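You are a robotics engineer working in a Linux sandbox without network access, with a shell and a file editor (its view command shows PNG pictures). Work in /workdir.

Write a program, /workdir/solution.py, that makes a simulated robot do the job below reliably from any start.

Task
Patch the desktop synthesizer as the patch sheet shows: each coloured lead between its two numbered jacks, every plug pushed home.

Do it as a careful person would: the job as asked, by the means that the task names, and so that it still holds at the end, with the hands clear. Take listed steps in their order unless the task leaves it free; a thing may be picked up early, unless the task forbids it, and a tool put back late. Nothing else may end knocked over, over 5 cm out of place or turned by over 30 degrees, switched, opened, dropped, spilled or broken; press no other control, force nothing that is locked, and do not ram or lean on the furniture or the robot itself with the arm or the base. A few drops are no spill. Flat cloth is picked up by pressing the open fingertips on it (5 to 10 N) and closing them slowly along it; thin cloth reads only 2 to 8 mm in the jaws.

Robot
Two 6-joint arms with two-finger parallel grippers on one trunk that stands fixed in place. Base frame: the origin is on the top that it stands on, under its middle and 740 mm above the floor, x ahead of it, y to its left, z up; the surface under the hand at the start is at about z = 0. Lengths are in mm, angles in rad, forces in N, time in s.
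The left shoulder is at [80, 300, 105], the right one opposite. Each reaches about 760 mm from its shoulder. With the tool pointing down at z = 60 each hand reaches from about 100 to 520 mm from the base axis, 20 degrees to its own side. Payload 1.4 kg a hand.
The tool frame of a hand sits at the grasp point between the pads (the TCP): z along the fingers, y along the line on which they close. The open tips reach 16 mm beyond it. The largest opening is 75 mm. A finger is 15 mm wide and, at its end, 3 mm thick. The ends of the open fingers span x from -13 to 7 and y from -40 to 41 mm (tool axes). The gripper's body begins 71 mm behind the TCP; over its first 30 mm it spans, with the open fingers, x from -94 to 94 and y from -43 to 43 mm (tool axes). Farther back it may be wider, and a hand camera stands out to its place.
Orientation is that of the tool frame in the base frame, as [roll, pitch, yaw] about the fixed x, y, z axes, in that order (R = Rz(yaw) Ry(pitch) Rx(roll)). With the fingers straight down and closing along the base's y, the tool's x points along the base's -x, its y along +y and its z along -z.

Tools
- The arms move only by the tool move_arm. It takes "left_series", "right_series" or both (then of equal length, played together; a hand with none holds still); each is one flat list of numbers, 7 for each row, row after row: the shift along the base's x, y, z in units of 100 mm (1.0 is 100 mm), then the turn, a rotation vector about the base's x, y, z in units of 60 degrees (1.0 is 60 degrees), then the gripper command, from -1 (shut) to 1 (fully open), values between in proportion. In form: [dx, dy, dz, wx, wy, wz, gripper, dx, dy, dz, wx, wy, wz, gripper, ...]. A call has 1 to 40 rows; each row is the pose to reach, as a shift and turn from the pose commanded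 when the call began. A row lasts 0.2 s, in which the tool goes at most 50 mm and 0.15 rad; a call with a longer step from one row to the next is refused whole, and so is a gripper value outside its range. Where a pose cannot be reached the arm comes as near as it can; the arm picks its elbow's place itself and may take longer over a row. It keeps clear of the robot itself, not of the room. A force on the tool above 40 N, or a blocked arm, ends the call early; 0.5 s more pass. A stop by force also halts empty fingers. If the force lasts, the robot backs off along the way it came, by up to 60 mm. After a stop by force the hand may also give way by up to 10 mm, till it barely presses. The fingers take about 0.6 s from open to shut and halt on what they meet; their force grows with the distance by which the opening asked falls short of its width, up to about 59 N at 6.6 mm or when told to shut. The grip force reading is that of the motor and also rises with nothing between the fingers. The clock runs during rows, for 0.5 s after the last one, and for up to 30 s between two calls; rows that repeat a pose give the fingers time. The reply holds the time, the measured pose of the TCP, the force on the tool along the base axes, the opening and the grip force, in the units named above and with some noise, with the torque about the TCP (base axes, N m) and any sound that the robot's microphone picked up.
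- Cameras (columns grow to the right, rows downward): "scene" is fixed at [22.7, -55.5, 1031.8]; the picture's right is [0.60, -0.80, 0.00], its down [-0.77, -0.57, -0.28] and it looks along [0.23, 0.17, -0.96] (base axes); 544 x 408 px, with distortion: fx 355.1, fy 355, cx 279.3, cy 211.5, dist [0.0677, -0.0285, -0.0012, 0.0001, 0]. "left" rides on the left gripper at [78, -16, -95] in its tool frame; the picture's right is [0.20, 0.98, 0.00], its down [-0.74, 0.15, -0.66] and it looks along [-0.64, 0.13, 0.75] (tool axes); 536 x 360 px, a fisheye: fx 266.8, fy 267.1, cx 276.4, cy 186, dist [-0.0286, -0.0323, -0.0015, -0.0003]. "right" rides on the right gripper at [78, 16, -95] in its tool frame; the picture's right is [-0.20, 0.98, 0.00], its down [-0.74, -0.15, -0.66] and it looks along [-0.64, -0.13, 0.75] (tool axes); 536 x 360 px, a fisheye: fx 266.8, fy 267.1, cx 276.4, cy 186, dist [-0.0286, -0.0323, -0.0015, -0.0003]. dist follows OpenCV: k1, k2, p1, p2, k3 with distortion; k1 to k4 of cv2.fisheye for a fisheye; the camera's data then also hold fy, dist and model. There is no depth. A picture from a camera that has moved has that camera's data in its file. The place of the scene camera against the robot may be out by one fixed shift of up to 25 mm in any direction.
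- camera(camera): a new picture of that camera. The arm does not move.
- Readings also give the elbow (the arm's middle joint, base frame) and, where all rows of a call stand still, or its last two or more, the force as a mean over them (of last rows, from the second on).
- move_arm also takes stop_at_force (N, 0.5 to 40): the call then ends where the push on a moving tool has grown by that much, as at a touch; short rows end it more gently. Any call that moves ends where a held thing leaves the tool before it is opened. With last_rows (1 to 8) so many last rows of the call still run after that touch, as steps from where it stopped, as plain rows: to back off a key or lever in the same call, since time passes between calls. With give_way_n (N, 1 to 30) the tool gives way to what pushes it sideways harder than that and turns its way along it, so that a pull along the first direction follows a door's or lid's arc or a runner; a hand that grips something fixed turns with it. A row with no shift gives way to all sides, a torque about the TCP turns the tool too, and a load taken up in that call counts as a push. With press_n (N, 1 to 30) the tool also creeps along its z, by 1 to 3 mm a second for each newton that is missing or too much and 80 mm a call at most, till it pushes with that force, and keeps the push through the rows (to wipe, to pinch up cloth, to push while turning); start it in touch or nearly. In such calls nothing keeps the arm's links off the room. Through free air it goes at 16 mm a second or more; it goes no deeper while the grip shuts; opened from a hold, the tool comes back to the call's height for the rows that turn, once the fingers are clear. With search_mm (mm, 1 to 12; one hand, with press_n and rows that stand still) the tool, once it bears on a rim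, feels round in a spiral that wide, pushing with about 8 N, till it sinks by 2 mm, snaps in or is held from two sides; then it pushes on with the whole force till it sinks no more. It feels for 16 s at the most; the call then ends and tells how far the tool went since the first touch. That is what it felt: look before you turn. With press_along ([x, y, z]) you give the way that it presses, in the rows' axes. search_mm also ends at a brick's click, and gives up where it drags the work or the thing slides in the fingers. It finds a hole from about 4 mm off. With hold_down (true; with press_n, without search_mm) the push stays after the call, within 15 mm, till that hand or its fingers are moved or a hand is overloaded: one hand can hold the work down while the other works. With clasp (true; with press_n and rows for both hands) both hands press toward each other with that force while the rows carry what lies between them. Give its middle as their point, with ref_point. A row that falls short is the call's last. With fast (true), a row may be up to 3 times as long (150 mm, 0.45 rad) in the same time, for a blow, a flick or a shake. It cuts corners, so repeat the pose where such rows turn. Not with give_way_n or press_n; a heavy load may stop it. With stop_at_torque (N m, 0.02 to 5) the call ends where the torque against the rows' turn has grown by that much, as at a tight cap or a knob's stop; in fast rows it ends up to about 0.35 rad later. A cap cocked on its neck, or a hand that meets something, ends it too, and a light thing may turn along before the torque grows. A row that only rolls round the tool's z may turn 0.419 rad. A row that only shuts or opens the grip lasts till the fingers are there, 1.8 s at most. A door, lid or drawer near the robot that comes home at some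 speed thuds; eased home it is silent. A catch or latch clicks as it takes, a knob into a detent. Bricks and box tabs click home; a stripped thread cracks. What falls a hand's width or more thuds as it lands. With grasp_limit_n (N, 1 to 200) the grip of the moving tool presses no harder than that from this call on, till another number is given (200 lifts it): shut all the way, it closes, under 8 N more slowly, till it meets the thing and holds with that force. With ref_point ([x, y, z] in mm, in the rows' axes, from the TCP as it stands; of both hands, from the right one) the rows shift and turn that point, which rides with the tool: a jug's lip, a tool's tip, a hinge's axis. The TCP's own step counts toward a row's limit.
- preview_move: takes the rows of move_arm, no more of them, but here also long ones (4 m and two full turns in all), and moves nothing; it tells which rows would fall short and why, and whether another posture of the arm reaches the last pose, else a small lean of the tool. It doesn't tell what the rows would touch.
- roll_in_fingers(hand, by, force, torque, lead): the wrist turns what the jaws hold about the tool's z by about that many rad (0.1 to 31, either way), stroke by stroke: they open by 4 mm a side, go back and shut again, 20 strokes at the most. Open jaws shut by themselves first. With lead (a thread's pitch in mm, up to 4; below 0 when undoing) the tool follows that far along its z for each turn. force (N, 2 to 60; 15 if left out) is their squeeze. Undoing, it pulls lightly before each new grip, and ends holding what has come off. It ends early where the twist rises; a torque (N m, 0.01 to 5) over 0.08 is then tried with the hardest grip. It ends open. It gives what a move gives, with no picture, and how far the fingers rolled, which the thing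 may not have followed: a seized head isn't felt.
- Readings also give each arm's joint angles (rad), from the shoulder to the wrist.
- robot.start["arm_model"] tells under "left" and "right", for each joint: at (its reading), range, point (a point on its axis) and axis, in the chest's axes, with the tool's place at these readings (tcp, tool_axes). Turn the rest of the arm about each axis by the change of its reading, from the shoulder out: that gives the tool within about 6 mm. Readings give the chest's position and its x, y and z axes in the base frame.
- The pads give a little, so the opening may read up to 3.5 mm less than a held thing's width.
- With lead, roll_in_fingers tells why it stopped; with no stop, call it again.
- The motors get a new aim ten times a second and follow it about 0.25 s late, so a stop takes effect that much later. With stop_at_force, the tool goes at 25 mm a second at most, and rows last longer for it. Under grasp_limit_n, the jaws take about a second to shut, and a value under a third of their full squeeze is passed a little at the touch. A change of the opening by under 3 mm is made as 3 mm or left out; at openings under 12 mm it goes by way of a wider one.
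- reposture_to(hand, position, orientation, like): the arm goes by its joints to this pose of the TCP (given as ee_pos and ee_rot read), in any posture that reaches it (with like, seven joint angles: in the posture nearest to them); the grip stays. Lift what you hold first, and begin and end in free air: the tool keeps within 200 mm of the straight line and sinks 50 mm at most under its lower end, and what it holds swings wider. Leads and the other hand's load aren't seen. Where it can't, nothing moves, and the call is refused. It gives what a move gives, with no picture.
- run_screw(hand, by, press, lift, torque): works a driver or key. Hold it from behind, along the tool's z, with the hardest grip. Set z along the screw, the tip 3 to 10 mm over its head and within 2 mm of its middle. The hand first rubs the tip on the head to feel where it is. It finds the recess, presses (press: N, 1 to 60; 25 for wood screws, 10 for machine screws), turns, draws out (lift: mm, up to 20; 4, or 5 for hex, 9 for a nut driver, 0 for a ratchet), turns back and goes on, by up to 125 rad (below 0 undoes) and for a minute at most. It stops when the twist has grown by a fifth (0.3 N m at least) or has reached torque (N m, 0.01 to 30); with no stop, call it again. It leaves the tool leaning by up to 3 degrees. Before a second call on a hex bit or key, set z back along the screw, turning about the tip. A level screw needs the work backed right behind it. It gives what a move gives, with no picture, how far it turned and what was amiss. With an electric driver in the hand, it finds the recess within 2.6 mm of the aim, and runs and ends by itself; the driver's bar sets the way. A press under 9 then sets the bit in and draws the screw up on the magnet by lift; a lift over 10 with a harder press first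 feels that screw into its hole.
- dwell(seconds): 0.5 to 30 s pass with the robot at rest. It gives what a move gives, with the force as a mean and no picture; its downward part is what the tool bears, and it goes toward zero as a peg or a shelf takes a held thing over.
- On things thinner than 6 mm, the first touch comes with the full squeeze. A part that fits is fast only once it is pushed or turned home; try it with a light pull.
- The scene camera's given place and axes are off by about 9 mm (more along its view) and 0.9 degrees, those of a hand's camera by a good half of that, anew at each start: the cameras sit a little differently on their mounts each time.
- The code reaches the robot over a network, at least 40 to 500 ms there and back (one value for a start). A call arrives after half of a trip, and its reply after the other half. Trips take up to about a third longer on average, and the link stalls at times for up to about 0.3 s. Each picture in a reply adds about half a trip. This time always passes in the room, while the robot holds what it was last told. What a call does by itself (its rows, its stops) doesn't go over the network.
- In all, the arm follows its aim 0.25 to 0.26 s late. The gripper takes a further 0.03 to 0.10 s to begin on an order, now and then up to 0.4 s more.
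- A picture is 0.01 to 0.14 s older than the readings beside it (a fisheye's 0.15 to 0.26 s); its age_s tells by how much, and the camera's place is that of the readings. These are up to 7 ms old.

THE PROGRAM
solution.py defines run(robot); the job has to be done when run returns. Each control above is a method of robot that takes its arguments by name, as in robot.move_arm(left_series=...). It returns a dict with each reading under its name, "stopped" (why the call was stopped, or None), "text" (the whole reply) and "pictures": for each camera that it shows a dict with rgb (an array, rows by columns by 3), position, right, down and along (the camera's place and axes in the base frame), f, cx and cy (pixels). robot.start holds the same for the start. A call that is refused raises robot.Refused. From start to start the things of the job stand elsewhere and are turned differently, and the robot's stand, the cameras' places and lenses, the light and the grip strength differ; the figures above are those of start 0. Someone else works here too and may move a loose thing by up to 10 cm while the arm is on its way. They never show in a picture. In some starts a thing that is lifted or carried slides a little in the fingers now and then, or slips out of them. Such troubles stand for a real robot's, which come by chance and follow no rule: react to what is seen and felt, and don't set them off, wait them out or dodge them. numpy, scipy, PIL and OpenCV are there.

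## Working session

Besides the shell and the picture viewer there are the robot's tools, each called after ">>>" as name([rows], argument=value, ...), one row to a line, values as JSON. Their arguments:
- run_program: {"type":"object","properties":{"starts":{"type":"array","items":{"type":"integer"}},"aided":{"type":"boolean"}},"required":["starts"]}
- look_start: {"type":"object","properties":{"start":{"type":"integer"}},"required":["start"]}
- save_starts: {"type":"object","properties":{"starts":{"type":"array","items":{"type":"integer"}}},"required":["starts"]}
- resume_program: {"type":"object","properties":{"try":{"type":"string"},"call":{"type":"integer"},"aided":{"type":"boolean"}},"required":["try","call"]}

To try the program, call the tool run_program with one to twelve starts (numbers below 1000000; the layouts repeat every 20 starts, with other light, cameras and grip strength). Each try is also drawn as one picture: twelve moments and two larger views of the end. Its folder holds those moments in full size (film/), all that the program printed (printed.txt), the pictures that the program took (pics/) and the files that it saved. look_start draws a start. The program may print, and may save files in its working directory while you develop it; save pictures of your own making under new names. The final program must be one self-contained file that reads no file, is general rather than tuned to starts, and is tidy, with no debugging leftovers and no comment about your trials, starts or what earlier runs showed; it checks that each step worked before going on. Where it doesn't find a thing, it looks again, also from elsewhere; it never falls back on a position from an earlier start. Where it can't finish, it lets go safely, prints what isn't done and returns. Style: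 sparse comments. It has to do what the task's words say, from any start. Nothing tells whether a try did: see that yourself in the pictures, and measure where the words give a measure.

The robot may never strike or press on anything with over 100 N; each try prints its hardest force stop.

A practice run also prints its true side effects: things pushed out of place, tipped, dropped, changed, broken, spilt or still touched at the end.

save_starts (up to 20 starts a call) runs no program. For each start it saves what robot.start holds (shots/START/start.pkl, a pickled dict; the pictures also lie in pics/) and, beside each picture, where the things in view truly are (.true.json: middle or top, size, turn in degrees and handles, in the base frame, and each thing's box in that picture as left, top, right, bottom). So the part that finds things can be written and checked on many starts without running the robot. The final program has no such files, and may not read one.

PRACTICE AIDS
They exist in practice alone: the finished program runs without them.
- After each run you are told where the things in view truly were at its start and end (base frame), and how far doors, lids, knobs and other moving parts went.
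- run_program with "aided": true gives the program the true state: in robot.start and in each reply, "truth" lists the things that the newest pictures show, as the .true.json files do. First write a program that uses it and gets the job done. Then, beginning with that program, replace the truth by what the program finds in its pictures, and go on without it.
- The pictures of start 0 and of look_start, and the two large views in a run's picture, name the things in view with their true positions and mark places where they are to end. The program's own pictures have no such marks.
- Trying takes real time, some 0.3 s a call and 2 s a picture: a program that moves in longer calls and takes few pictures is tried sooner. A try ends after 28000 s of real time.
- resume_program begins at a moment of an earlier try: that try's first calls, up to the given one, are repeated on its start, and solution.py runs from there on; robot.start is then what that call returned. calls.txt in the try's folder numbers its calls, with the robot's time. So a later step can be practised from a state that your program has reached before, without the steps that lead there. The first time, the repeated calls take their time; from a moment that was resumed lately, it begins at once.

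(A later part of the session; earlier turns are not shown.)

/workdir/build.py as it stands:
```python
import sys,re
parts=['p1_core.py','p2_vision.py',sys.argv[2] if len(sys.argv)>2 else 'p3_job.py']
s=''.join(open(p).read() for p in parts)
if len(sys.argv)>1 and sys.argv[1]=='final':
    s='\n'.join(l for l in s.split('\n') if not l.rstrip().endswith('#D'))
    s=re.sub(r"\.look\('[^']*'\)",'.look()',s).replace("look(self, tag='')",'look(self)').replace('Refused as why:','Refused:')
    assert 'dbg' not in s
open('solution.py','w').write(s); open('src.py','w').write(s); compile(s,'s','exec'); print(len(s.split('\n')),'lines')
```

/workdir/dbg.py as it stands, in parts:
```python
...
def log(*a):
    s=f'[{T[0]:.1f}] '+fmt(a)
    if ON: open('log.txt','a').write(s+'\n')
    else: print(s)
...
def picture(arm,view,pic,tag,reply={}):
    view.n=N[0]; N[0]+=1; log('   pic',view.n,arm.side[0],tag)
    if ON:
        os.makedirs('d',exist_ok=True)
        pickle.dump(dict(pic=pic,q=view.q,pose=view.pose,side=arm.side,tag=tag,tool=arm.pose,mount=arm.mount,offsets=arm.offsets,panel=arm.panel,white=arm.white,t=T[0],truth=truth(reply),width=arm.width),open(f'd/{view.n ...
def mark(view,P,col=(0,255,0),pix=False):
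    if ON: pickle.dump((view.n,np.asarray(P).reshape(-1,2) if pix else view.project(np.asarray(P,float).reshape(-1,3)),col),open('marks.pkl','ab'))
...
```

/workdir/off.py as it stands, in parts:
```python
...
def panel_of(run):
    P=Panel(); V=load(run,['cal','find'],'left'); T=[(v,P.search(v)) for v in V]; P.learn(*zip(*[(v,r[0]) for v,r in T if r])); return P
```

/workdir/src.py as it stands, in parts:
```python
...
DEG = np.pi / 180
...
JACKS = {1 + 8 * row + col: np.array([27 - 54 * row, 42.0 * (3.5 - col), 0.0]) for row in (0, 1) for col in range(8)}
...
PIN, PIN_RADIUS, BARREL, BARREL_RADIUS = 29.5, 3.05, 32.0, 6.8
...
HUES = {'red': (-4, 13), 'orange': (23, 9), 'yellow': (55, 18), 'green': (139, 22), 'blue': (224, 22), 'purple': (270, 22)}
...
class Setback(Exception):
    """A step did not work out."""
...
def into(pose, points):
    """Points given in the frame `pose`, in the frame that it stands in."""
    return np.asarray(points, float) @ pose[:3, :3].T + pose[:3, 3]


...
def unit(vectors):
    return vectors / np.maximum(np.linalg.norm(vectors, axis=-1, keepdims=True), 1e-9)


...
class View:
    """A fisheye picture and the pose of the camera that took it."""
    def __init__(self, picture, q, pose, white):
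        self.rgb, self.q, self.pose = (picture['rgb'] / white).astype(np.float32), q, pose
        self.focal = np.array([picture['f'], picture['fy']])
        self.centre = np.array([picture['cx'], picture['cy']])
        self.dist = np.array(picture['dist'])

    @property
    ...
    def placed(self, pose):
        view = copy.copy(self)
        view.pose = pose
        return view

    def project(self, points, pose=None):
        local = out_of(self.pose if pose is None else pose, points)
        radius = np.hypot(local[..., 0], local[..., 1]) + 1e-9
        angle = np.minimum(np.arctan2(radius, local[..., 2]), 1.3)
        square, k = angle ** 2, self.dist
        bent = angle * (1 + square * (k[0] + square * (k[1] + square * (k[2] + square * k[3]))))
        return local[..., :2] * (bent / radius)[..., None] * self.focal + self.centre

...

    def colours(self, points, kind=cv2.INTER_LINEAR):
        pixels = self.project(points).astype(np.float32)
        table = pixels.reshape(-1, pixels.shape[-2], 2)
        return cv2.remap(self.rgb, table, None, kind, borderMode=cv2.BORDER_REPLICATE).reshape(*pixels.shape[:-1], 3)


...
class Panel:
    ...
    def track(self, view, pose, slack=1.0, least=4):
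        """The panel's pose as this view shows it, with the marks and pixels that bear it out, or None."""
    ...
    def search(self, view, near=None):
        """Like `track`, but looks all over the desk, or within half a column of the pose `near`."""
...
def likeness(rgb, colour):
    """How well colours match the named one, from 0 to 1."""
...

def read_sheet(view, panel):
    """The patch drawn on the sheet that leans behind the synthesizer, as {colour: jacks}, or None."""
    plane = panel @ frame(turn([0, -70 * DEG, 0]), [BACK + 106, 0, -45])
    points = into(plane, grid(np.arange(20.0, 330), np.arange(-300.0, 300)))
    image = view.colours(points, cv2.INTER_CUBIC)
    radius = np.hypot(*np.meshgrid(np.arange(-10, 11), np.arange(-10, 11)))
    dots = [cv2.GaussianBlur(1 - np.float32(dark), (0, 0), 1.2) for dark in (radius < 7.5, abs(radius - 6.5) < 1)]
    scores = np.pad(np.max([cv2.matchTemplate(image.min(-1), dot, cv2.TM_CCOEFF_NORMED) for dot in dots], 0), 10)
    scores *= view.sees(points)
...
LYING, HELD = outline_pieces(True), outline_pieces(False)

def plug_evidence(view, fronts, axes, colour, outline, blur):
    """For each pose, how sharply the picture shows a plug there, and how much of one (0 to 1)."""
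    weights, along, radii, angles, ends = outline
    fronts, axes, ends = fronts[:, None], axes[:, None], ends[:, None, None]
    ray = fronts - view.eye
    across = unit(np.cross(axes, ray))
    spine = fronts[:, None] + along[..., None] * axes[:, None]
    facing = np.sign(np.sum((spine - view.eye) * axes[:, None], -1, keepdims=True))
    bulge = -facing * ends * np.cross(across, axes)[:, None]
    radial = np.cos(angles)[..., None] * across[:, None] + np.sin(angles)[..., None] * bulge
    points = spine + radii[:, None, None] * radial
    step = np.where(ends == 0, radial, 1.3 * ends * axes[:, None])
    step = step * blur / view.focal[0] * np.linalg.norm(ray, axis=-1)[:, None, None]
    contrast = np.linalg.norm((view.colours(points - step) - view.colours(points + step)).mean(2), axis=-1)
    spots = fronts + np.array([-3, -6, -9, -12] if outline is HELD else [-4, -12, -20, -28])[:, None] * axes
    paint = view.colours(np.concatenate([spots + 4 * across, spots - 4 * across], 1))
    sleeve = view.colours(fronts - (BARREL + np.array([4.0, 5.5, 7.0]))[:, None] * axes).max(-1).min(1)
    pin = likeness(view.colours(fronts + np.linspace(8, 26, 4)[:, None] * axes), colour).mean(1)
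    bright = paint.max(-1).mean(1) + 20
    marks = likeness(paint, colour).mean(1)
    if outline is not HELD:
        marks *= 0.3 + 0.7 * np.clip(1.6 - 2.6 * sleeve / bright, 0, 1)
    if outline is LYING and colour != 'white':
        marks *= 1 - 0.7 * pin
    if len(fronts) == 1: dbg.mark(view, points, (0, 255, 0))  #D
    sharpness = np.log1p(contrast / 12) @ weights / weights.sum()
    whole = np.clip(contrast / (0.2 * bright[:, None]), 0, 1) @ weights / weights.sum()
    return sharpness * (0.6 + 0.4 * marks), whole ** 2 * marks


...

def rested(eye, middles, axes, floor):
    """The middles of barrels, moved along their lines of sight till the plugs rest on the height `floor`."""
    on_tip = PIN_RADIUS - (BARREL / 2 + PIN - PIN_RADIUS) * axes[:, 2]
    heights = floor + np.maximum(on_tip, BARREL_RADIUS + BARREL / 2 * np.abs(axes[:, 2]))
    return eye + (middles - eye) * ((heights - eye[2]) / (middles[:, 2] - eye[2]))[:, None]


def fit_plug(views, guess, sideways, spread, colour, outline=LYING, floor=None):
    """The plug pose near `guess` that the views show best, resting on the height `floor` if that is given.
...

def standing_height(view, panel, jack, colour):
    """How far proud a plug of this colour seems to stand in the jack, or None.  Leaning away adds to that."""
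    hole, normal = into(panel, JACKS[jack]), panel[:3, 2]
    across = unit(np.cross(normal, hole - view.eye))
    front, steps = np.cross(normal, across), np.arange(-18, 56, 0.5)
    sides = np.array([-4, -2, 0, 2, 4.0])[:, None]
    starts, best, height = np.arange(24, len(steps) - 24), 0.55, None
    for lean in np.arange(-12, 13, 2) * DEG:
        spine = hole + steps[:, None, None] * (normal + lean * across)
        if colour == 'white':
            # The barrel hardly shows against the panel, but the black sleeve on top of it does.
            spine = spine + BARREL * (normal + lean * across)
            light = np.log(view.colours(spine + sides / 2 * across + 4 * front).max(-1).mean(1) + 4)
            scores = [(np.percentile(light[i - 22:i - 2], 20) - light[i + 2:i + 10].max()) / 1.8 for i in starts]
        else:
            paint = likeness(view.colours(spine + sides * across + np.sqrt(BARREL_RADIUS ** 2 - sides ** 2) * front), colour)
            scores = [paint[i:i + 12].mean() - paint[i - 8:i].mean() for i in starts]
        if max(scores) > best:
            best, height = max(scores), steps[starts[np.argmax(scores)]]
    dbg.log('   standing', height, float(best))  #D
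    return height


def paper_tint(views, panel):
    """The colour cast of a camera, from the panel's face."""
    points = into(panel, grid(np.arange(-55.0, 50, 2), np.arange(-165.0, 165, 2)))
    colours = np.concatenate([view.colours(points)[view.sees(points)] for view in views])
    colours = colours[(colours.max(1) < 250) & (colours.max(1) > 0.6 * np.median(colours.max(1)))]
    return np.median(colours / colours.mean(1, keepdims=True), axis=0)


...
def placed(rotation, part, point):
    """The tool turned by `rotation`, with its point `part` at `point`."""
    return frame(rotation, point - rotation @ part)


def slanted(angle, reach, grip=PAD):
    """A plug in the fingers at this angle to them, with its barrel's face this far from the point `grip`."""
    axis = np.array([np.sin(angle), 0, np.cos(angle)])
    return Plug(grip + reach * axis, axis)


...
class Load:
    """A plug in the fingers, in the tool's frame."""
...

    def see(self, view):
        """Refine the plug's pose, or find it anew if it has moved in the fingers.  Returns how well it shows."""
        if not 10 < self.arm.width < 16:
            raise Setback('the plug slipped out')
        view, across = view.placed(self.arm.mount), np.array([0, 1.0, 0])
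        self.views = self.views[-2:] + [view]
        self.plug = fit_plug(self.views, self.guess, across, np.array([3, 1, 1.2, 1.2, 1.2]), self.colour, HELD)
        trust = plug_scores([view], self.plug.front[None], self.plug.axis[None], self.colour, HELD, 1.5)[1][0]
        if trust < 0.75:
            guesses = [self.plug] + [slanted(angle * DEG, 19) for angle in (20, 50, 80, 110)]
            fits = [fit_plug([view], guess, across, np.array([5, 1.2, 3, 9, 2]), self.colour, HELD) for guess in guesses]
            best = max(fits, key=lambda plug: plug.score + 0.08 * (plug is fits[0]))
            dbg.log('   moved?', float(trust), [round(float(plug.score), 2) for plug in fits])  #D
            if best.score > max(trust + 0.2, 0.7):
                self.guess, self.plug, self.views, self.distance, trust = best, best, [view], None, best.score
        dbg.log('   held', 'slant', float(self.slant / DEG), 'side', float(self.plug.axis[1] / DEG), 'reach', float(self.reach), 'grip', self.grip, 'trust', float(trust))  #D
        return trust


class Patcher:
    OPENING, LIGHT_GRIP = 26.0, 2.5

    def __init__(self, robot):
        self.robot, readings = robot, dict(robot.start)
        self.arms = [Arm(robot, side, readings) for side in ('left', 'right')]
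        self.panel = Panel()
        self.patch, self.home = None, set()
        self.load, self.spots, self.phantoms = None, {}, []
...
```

View /workdir/v/m.png

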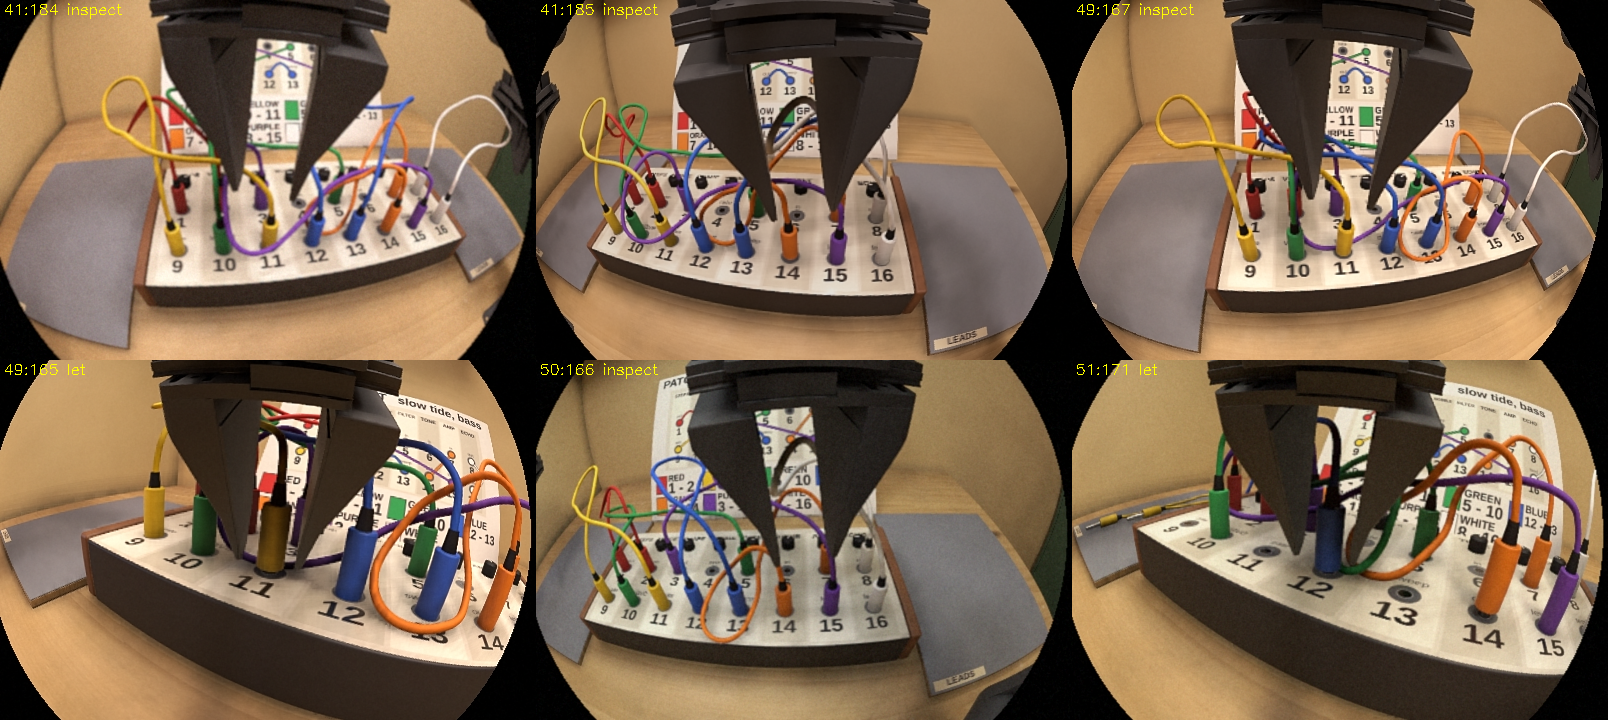

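```bash
cd /workdir && for i in 1 2 3; do cp p${i}_*.py old_p${i}_021.py; done; cat off.py | head -30; python - <<'E'
s=open('p2_vision.py').read()
s=s.replace('''def read_sheet(view''','''def foreign(rgb, colour):
    """How surely these are the colours of another lead, from 0 to 1."""
    others = np.max([likeness(rgb, other) for other in HUES if other != colour], 0)
    return np.clip(others - likeness(rgb, colour), 0, 1) * np.clip(np.ptp(rgb, axis=-1) / 12 - 1, 0, 1)


def read_sheet(view''')
a=s.index('def plug_evidence'); b=s.index('def rested')
s=s[:a]+'''def plug_evidence(view, fronts, axes, colour, outline, blur, doubt):
    """For each pose, how sharply the picture shows a plug there, and how much of one (0 to 1).

    Parts of a held plug that another lead hides count as `doubt`.
    """
    weights, along, radii, angles, ends = outline
    fronts, axes, ends = fronts[:, None], axes[:, None], ends[:, None, None]
    ray = fronts - view.eye
    across = unit(np.cross(axes, ray))
    spine = fronts[:, None] + along[..., None] * axes[:, None]
    facing = np.sign(np.sum((spine - view.eye) * axes[:, None], -1, keepdims=True))
    bulge = -facing * ends * np.cross(across, axes)[:, None]
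    radial = np.cos(angles)[..., None] * across[:, None] + np.sin(angles)[..., None] * bulge
    points = spine + radii[:, None, None] * radial
    step = np.where(ends == 0, radial, 1.3 * ends * axes[:, None])
    step = step * blur / view.focal[0] * np.linalg.norm(ray, axis=-1)[:, None, None]
    contrast = np.linalg.norm((view.colours(points - step) - view.colours(points + step)).mean(2), axis=-1)
    spots = fronts + np.array([-3, -6, -9, -12] if outline is HELD else [-4, -12, -20, -28])[:, None] * axes
    spots = np.concatenate([spots + 4 * across, spots - 4 * across], 1)
    paint = view.colours(spots)
    bright = paint.max(-1).mean(1) + 20
    marks, sharp, whole = likeness(paint, colour), np.log1p(contrast / 12), np.clip(contrast / (0.2 * bright[:, None]), 0, 1)
    if outline is HELD:
        hidden = np.clip(1.5 * view.hidden(points, colour).mean(2), 0, 1)
        sharp, whole = sharp + hidden * (2 * doubt - sharp), whole + hidden * (doubt - whole)
        marks = (marks + view.hidden(spots, colour) * (doubt - marks)).mean(1)
    else:
        sleeve = view.colours(fronts - (BARREL + np.array([4.0, 5.5, 7.0]))[:, None] * axes).max(-1).min(1)
        pin = likeness(view.colours(fronts + np.linspace(8, 26, 4)[:, None] * axes), colour).mean(1)
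        marks = marks.mean(1) * (0.3 + 0.7 * np.clip(1.6 - 2.6 * sleeve / bright, 0, 1)) * (1 - 0.7 * pin * (colour != 'white'))
    if len(fronts) == 1: dbg.mark(view, points, (0, 255, 0))  #D
    return np.average(sharp, 1, weights) * (0.6 + 0.4 * marks), np.average(whole, 1, weights) ** 2 * marks


def plug_scores(views, fronts, axes, colour, outline, blur, doubt=0.7):
    sharpness, trust = np.mean([plug_evidence(view, fronts, axes, colour, outline, blur, doubt) for view in views], 0)
    return sharpness + trust, trust


'''+s[b:]
s=s.replace('''        self.dist = np.array(picture['dist'])
''','''        self.dist, self.masks = np.array(picture['dist']), {}
''')
s=s.replace('''    def colours(self, points, kind=cv2.INTER_LINEAR):
        pixels = self.project(points).astype(np.float32)
        table = pixels.reshape(-1, pixels.shape[-2], 2)
        return cv2.remap(self.rgb, table, None, kind, borderMode=cv2.BORDER_REPLICATE).reshape(*pixels.shape[:-1], 3)
''','''    def sample(self, image, points, kind=cv2.INTER_LINEAR):
        pixels = self.project(points).astype(np.float32)
        values = cv2.remap(image, pixels.reshape(-1, pixels.shape[-2], 2), None, kind, borderMode=cv2.BORDER_REPLICATE)
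        return values.reshape(pixels.shape[:-1] + image.shape[2:])

    def colours(self, points, kind=cv2.INTER_LINEAR):
        return self.sample(self.rgb, points, kind)

    def hidden(self, points, colour):
        """Whether a lead of another colour shows at or right beside these points."""
        if colour not in self.masks:
            mask = np.float32(foreign(cv2.blur(self.rgb, (3, 3)), colour) > 0.6)
            self.masks[colour] = cv2.dilate(cv2.morphologyEx(mask, cv2.MORPH_OPEN, np.ones((3, 3))), np.ones((7, 7)))
        return self.sample(self.masks[colour], points)
''')
a=s.index('def standing_height'); b=s.index('def paper_tint')
s=s[:a]+'''def standing_height(view, panel, jack, colour, expected):
    """How far proud a plug of this colour seems to stand in the jack, or None.  Leaning away adds to that.

    What other leads hide is taken to look as it would with the plug at the height `expected`.
    """
    hole, normal = into(panel, JACKS[jack]), panel[:3, 2]
    across = unit(np.cross(normal, hole - view.eye))
    front, steps = np.cross(normal, across), np.arange(-18, 56, 0.5)
    sides = np.array([-4, -2, 0, 2, 4.0])[:, None]
    starts, best, height = np.arange(24, len(steps) - 24), 0.55, None
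    for lean in np.arange(-12, 13, 2) * DEG:
        spine = hole + steps[:, None, None] * (normal + lean * across)
        if colour == 'white':
            # The barrel hardly shows against the panel, but the black sleeve on top of it does.
            spine = spine + BARREL * (normal + lean * across)
            light = np.log(view.colours(spine + sides / 2 * across + 4 * front).max(-1).mean(1) + 4)
            scores = [(np.percentile(light[i - 22:i - 2], 20) - light[i + 2:i + 10].max()) / 1.8 for i in starts]
        else:
            skin = spine + sides * across + np.sqrt(BARREL_RADIUS ** 2 - sides ** 2) * front
            paint, guess = likeness(view.colours(skin), colour), 0.2 + 0.6 * (steps[:, None] > expected)
            paint += view.hidden(skin, colour) * (guess - paint) * (paint < 0.5)
            scores = [paint[i:i + 12].mean() - paint[i - 8:i].mean() for i in starts]
        if max(scores) > best:
            best, height = max(scores), steps[starts[np.argmax(scores)]]
    dbg.log('   standing', height, float(best))  #D
    return height


'''+s[b:]
open('p2_vision.py','w').write(s)
s=open('p3_job.py').read()
a=s.index('    def see(self, view):'); b=s.index('class Patcher')
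s=s[:a]+'''    def see(self, view):
        """Refine the plug's pose, or find it anew if it has moved in the fingers.  Returns how well it shows."""
        if not 10 < self.arm.width < 16:
            raise Setback('the plug slipped out')
        view, across = view.placed(self.arm.mount), np.array([0, 1.0, 0])

        def trust(plug, doubt):
            return plug_scores([view], plug.front[None], plug.axis[None], self.colour, HELD, 1.5, doubt)[1][0]

        if trust(self.plug, 0) > 0.6 * trust(self.plug, 1):
            self.views = self.views[-2:] + [view]
            self.plug = fit_plug(self.views, self.guess, across, np.array([3, 1, 1.2, 1.2, 1.2]), self.colour, HELD)
        if trust(self.plug, 1) < 0.75:
            guesses = [self.plug] + [slanted(angle * DEG, 19) for angle in (20, 50, 80, 110)]
            fits = [fit_plug([view], guess, across, np.array([5, 1.2, 3, 9, 2]), self.colour, HELD) for guess in guesses]
            best = max(fits, key=lambda plug: plug.score + 0.08 * (plug is fits[0]))
            dbg.log('   moved?', float(trust(self.plug, 1)), [round(float(plug.score), 2) for plug in fits])  #D
            if best.score > max(trust(self.plug, 0.9) + 0.2, 0.7):
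                self.guess, self.plug, self.views, self.distance = best, best, [view], None
        dbg.log('   held', 'slant', float(self.slant / DEG), 'side', float(self.plug.axis[1] / DEG), 'reach', float(self.reach), 'grip', self.grip, 'clear', float(trust(self.plug, 0)), 'trust', float(trust(self.plug, 1)))  #D
        return trust(self.plug, 0.9)


'''+s[b:]
open('p3_job.py','w').write(s)
E
python build.py dev
cat > t_see.py <<'E'
# replay Load.see over the first attempt of each pick
import sys,glob,re,pickle,numpy as np,types,dbg
import src as S
dbg.log=lambda *a:None; dbg.mark=lambda *a,**k:None
run=sys.argv[1]; jacks=sys.argv[2:]
for rd in sorted(glob.glob(f'runs/{run}_start*')):
    pic=0;load=None;out=''
    for l in open(rd+'/log.txt'):
        if m:=re.search(r'pic (\d+) \S+ (\S+)',l): pic=int(m[1]); tag=m[2]
        if m:=re.search(r'PICK (\S+) (\d+)',l): col=m[1]; jack=m[2]; load=None; n=0
        if m:=re.search(r'held slant (\S+) side (\S+) reach (\S+) grip \[(.*?)\]',l):
            if jack not in jacks or n>2: continue
            n+=1; d=pickle.load(open(f'{rd}/d/{pic:03d}.pkl','rb')); v=S.View(d['pic'],d['q'],d['pose'],d['white'])
            if tag=='held':
                arm=types.SimpleNamespace(mount=d['mount'],width=12.6)
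                load=S.Load(arm,col,S.slanted(np.radians(float(m[1])),float(m[3]),np.array(m[4].split(),float))); out+=f'\n{rd[-2:]} {col[:3]} {jack}'
            if load is None: continue
            t=load.see(v); out+=f' | {pic} {np.degrees(load.slant):.0f},{load.reach:.1f} @{t:.2f} (was {float(m[1]):.0f},{float(m[3]):.0f})'
    print(out,end='')
E
time python t_see.py 021 12 11 13
```

```text
from src import *
import pickle,glob,re
import dbg
dbg.log=lambda *a:None
ST=pickle.load(open('/workdir/shots/0/start.pkl','rb'))
def load(run,tags=None,side=None):
    out=[]; lag={}; last={}
    for l in open(f'/workdir/runs/{run}/log.txt'):
        m=re.search(r'mv (.) .*?lag \[(.*?)\]',l)
        if m: last[m[1]]=np.array(m[2].split(),float)
        m=re.search(r'pic (\d+) (.) ?(.*)',l)
        if m and m[2]!='s' and (tags is None or m[3].strip() in tags) and (side is None or side[0]==m[2]):
            d=pickle.load(open(f'/workdir/runs/{run}/d/{int(m[1]):03d}.pkl','rb')); v=View(d['pic'],d['q'],d['pose'],d.get('white',np.ones(3))); v.d=d; v.n=int(m[1]); v.lag=last.get(m[2]); out.append(v)
    return out
def arm(side):
    class R: start=ST; camera=lambda camera: ST
    a=Arm(R,side,dict(ST)); a.look(); return a
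def panel_of(run):
    P=Panel(); V=load(run,['cal','find'],'left'); T=[(v,P.search(v)) for v in V]; P.learn(*zip(*[(v,r[0]) for v,r in T if r])); return P
1550 lines

41 blu 12 | 126 64,19.5 @0.86 (was 65,20) | 127 64,19.5 @0.88 (was 74,11) | 129 64,19.5 @0.78 (was 113,27)
41 blu 12 | 143 63,16.2 @0.89 (was 64,16) | 144 64,16.7 @0.99 (was 65,16) | 146 64,16.8 @0.91 (was 64,17)
41 blu 13 | 154 72,21.9 @0.84 (was 73,22) | 155 72,21.9 @0.94 (was 73,22) | 157 72,21.8 @0.97 (was 66,22)
41 yel 11 | 175 64,19.1 @0.82 (was 64,19) | 176 64,19.1 @0.93 (was 64,19) | 178 64,19.1 @0.94 (was 64,19)
45 blu 12 | 125 73,20.9 @0.79 (was 73,21) | 126 73,20.9 @0.84 (was 76,15) | 128 73,20.9 @0.74 (was 59,14)
45 blu 12 | 138 63,21.1 @0.79 (was 63,21) | 139 63,21.4 @0.98 (was 64,21) | 141 63,21.4 @0.92 (was 65,21)
45 blu 13 | 148 58,27.7 @0.88 (was 59,27) | 149 58,27.7 @0.96 (was 62,28) | 151 58,27.7 @0.67 (was 66,28)
45 yel 11 | 176 58,17.8 @0.83 (was 58,18) | 177 58,17.8 @0.81 (was 106,6)
45 yel 11 | 182 60,15.7 @0.80 (was 60,16) | 183 60,15.7 @0.89 (was -6,12)
45 yel 11 | 188 63,23.6 @0.89 (was 64,24) | 189 63,23.6 @0.82 (was 63,23) | 191 63,23.6 @0.91 (was 61,24)
46 blu 12 | 122 68,21.0 @0.87 (was 69,21) | 123 68,21.0 @0.82 (was 75,16) | 125 68,21.0 @0.82 (was 53,21)
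46 blu 12 | 169 74,30.7 @0.86 (was 74,31) | 170 74,30.7 @0.86 (was 75,31) | 172 74,30.7 @0.54 (was 116,14)
47 blu 12 | 133 68,19.1 @1.00 (was 68,19) | 134 68,19.1 @0.83 (was 65,7) | 136 68,19.1 @0.64 (was 35,11)
47 blu 12 | 147 66,20.4 @0.87 (was 66,20) | 148 66,20.4 @0.91 (was 67,20) | 150 66,20.6 @0.90 (was 64,21)
47 yel 11 | 208 63,18.5 @0.88 (was 64,19) | 209 64,18.4 @0.99 (was 64,18) | 211 64,18.4 @0.95 (was 63,19)
48 blu 12 | 126 69,19.7 @1.00 (was 68,21) | 127 68,20.5 @0.98 (was 68,20) | 129 68,20.5 @0.85 (was 68,11)
48 blu 12 | 151 63,18.7 @1.00 (was 64,19) | 152 64,19.2 @0.99 (was 65,19) | 154 64,19.2 @0.97 (was 71,19)
48 blu 13 | 161 78,19.7 @0.91 (was 78,20) | 162 79,20.6 @0.97 (was 78,20) | 164 79,20.6 @0.95 (was 74,20)
48 yel 11 | 181 62,17.9 @0.77 (was 61,18) | 182 62,17.9 @0.95 (was 61,18) | 184 62,18.0 @0.98 (was 62,18)
49 blu 12 | 127 63,20.1 @1.00 (was 64,20) | 128 63,20.0 @1.00 (was 64,20) | 130 63,20.0 @0.91 (was 61,20)
49 blu 13 | 137 66,18.6 @0.81 (was 66,19) | 138 66,18.6 @0.90 (was 65,19) | 140 66,18.6 @0.93 (was 63,19)
49 yel 11 | 158 63,15.1 @0.84 (was 63,15) | 159 63,15.1 @0.95 (was 63,16) | 161 63,15.8 @0.98 (was 64,16)
50 blu 12 | 126 72,20.4 @0.94 (was 72,20) | 127 72,20.4 @0.93 (was 72,20) | 129 72,20.5 @0.96 (was 72,20)
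50 blu 13 | 136 67,18.3 @0.82 (was 67,18) | 137 67,18.4 @0.96 (was 66,18) | 139 67,18.4 @0.92 (was 64,18)
50 yel 11 | 158 64,16.9 @0.86 (was 64,17) | 159 64,17.1 @0.98 (was 64,17) | 161 64,17.4 @0.98 (was 64,17)
51 blu 12 | 126 68,20.5 @0.86 (was 69,20) | 127 68,20.5 @0.91 (was 68,22) | 129 68,20.5 @0.71 (was 37,7)
51 blu 12 | 165 64,16.6 @1.00 (was 64,17) | 166 64,16.6 @0.93 (was 64,17) | 168 64,16.6 @0.91 (was 64,17)
51 blu 13 | 179 83,19.4 @0.88 (was 84,19) | 180 83,19.4 @0.68 (was 87,21)
52 blu 12 | 142 73,19.4 @1.00 (was 73,20) | 143 73,20.2 @0.98 (was 73,21) | 145 73,20.2 @0.99 (was 73,21)
52 blu 13 | 152 66,19.6 @0.90 (was 66,20) | 153 66,19.7 @1.00 (was 66,20) | 155 66,19.8 @1.00 (was 66,20)
real	0m41.527s
user	0m39.559s
sys	0m1.276s
```

```bash
cd /workdir && cat > t_let.py <<'E'
from off import *
import sys
dbg.mark=lambda *a,**k:None
for st in sys.argv[2:]:
    run=f'{sys.argv[1]}_start{st}'; P=panel_of(run); out=[]
    L=open(f'runs/{run}/log.txt').read().split('\n'); ins={}
    for i,l in enumerate(L):
        if m:=re.search(r'pic (\d+) . let',l):
            w=next(x for x in L[i:] if ' IN ' in x or 'SETBACK' in x).split(); ins[int(m[1])]=(w[2],int(w[3]),w[-1])
    for v in load(run,['let']):
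        col,jack,ok=ins[v.n]; P.filled[jack]=col
        r=P.track(v,v.d['panel'],least=1)
        if not r: out.append(f'{jack}:X'); continue
        out.append(f"{jack}:{standing_height(v,r[0],jack,col,0)}{'' if ok=='True' else '!'}")
    print(st,' '.join(out))
E
time python t_let.py 021 41 42 43 44 45 46 47 48 49 50 51 52
```

```text
41 1:1.0 2:0.5 7:0.5 14:0.0 10:0.0 5:1.0 15:0.0 3:0.5 8:0.0 16:1.0 12:0.5 13:0.0 9:0.5 11:0.5
42 1:1.0 2:1.0 7:0.5 14:0.0 10:0.0 5:0.0 15:0.0 3:20.5!
43 1:1.0 2:1.0 7:0.5 14:0.0 10:0.0 5:0.0 15:0.0 3:0.0
44 1:1.0 2:0.5 7:0.5 14:0.0 10:0.0 5:0.5 15:0.0
45 1:1.0 2:0.5 7:0.5 14:0.0 10:0.0 5:0.5 15:0.0 3:0.0 8:X 16:0.0 12:0.0 13:-0.5 9:0.0 11:0.0
46 1:1.0 2:1.0 7:0.5 14:-0.5 10:0.0 5:0.5 15:0.0 3:0.5 8:X 16:0.0
47 1:0.5 2:0.5 7:1.0 14:0.0 10:0.5 5:0.0 15:0.0 3:1.0 8:1.0 16:2.0 12:25.5! 12:22.0! 12:0.0 9:0.0
48 1:0.5 2:0.5 7:0.5 14:0.0 10:0.0 5:0.5 15:0.5 3:0.5 8:0.0 16:0.0 12:0.0 13:-0.5 9:0.0 11:0.5
49 1:0.5 2:0.5 7:0.5 14:0.5 10:0.0 5:0.5 15:0.5 3:0.5 8:0.5 16:0.0 12:0.0 13:0.5 9:0.0 11:3.5
50 1:1.0 2:0.5 7:1.0 14:0.0 10:0.0 5:0.5 15:0.0 3:0.0 8:0.5 16:0.5 12:-0.5 13:0.0 9:0.0 11:0.0
51 1:0.5 2:0.5 7:0.5 14:0.0 10:0.0 5:0.5 15:0.0 3:2.0 8:0.0 16:0.0 12:3.0
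52 1:0.5 2:0.5 7:0.5 14:5.0! 14:1.0 10:0.0 5:0.5 15:0.0 3:0.5 8:0.0 16:0.0 12:0.0 13:0.5 9:0.0
real	5m24.598s
user	5m15.141s
sys	0m15.876s
```

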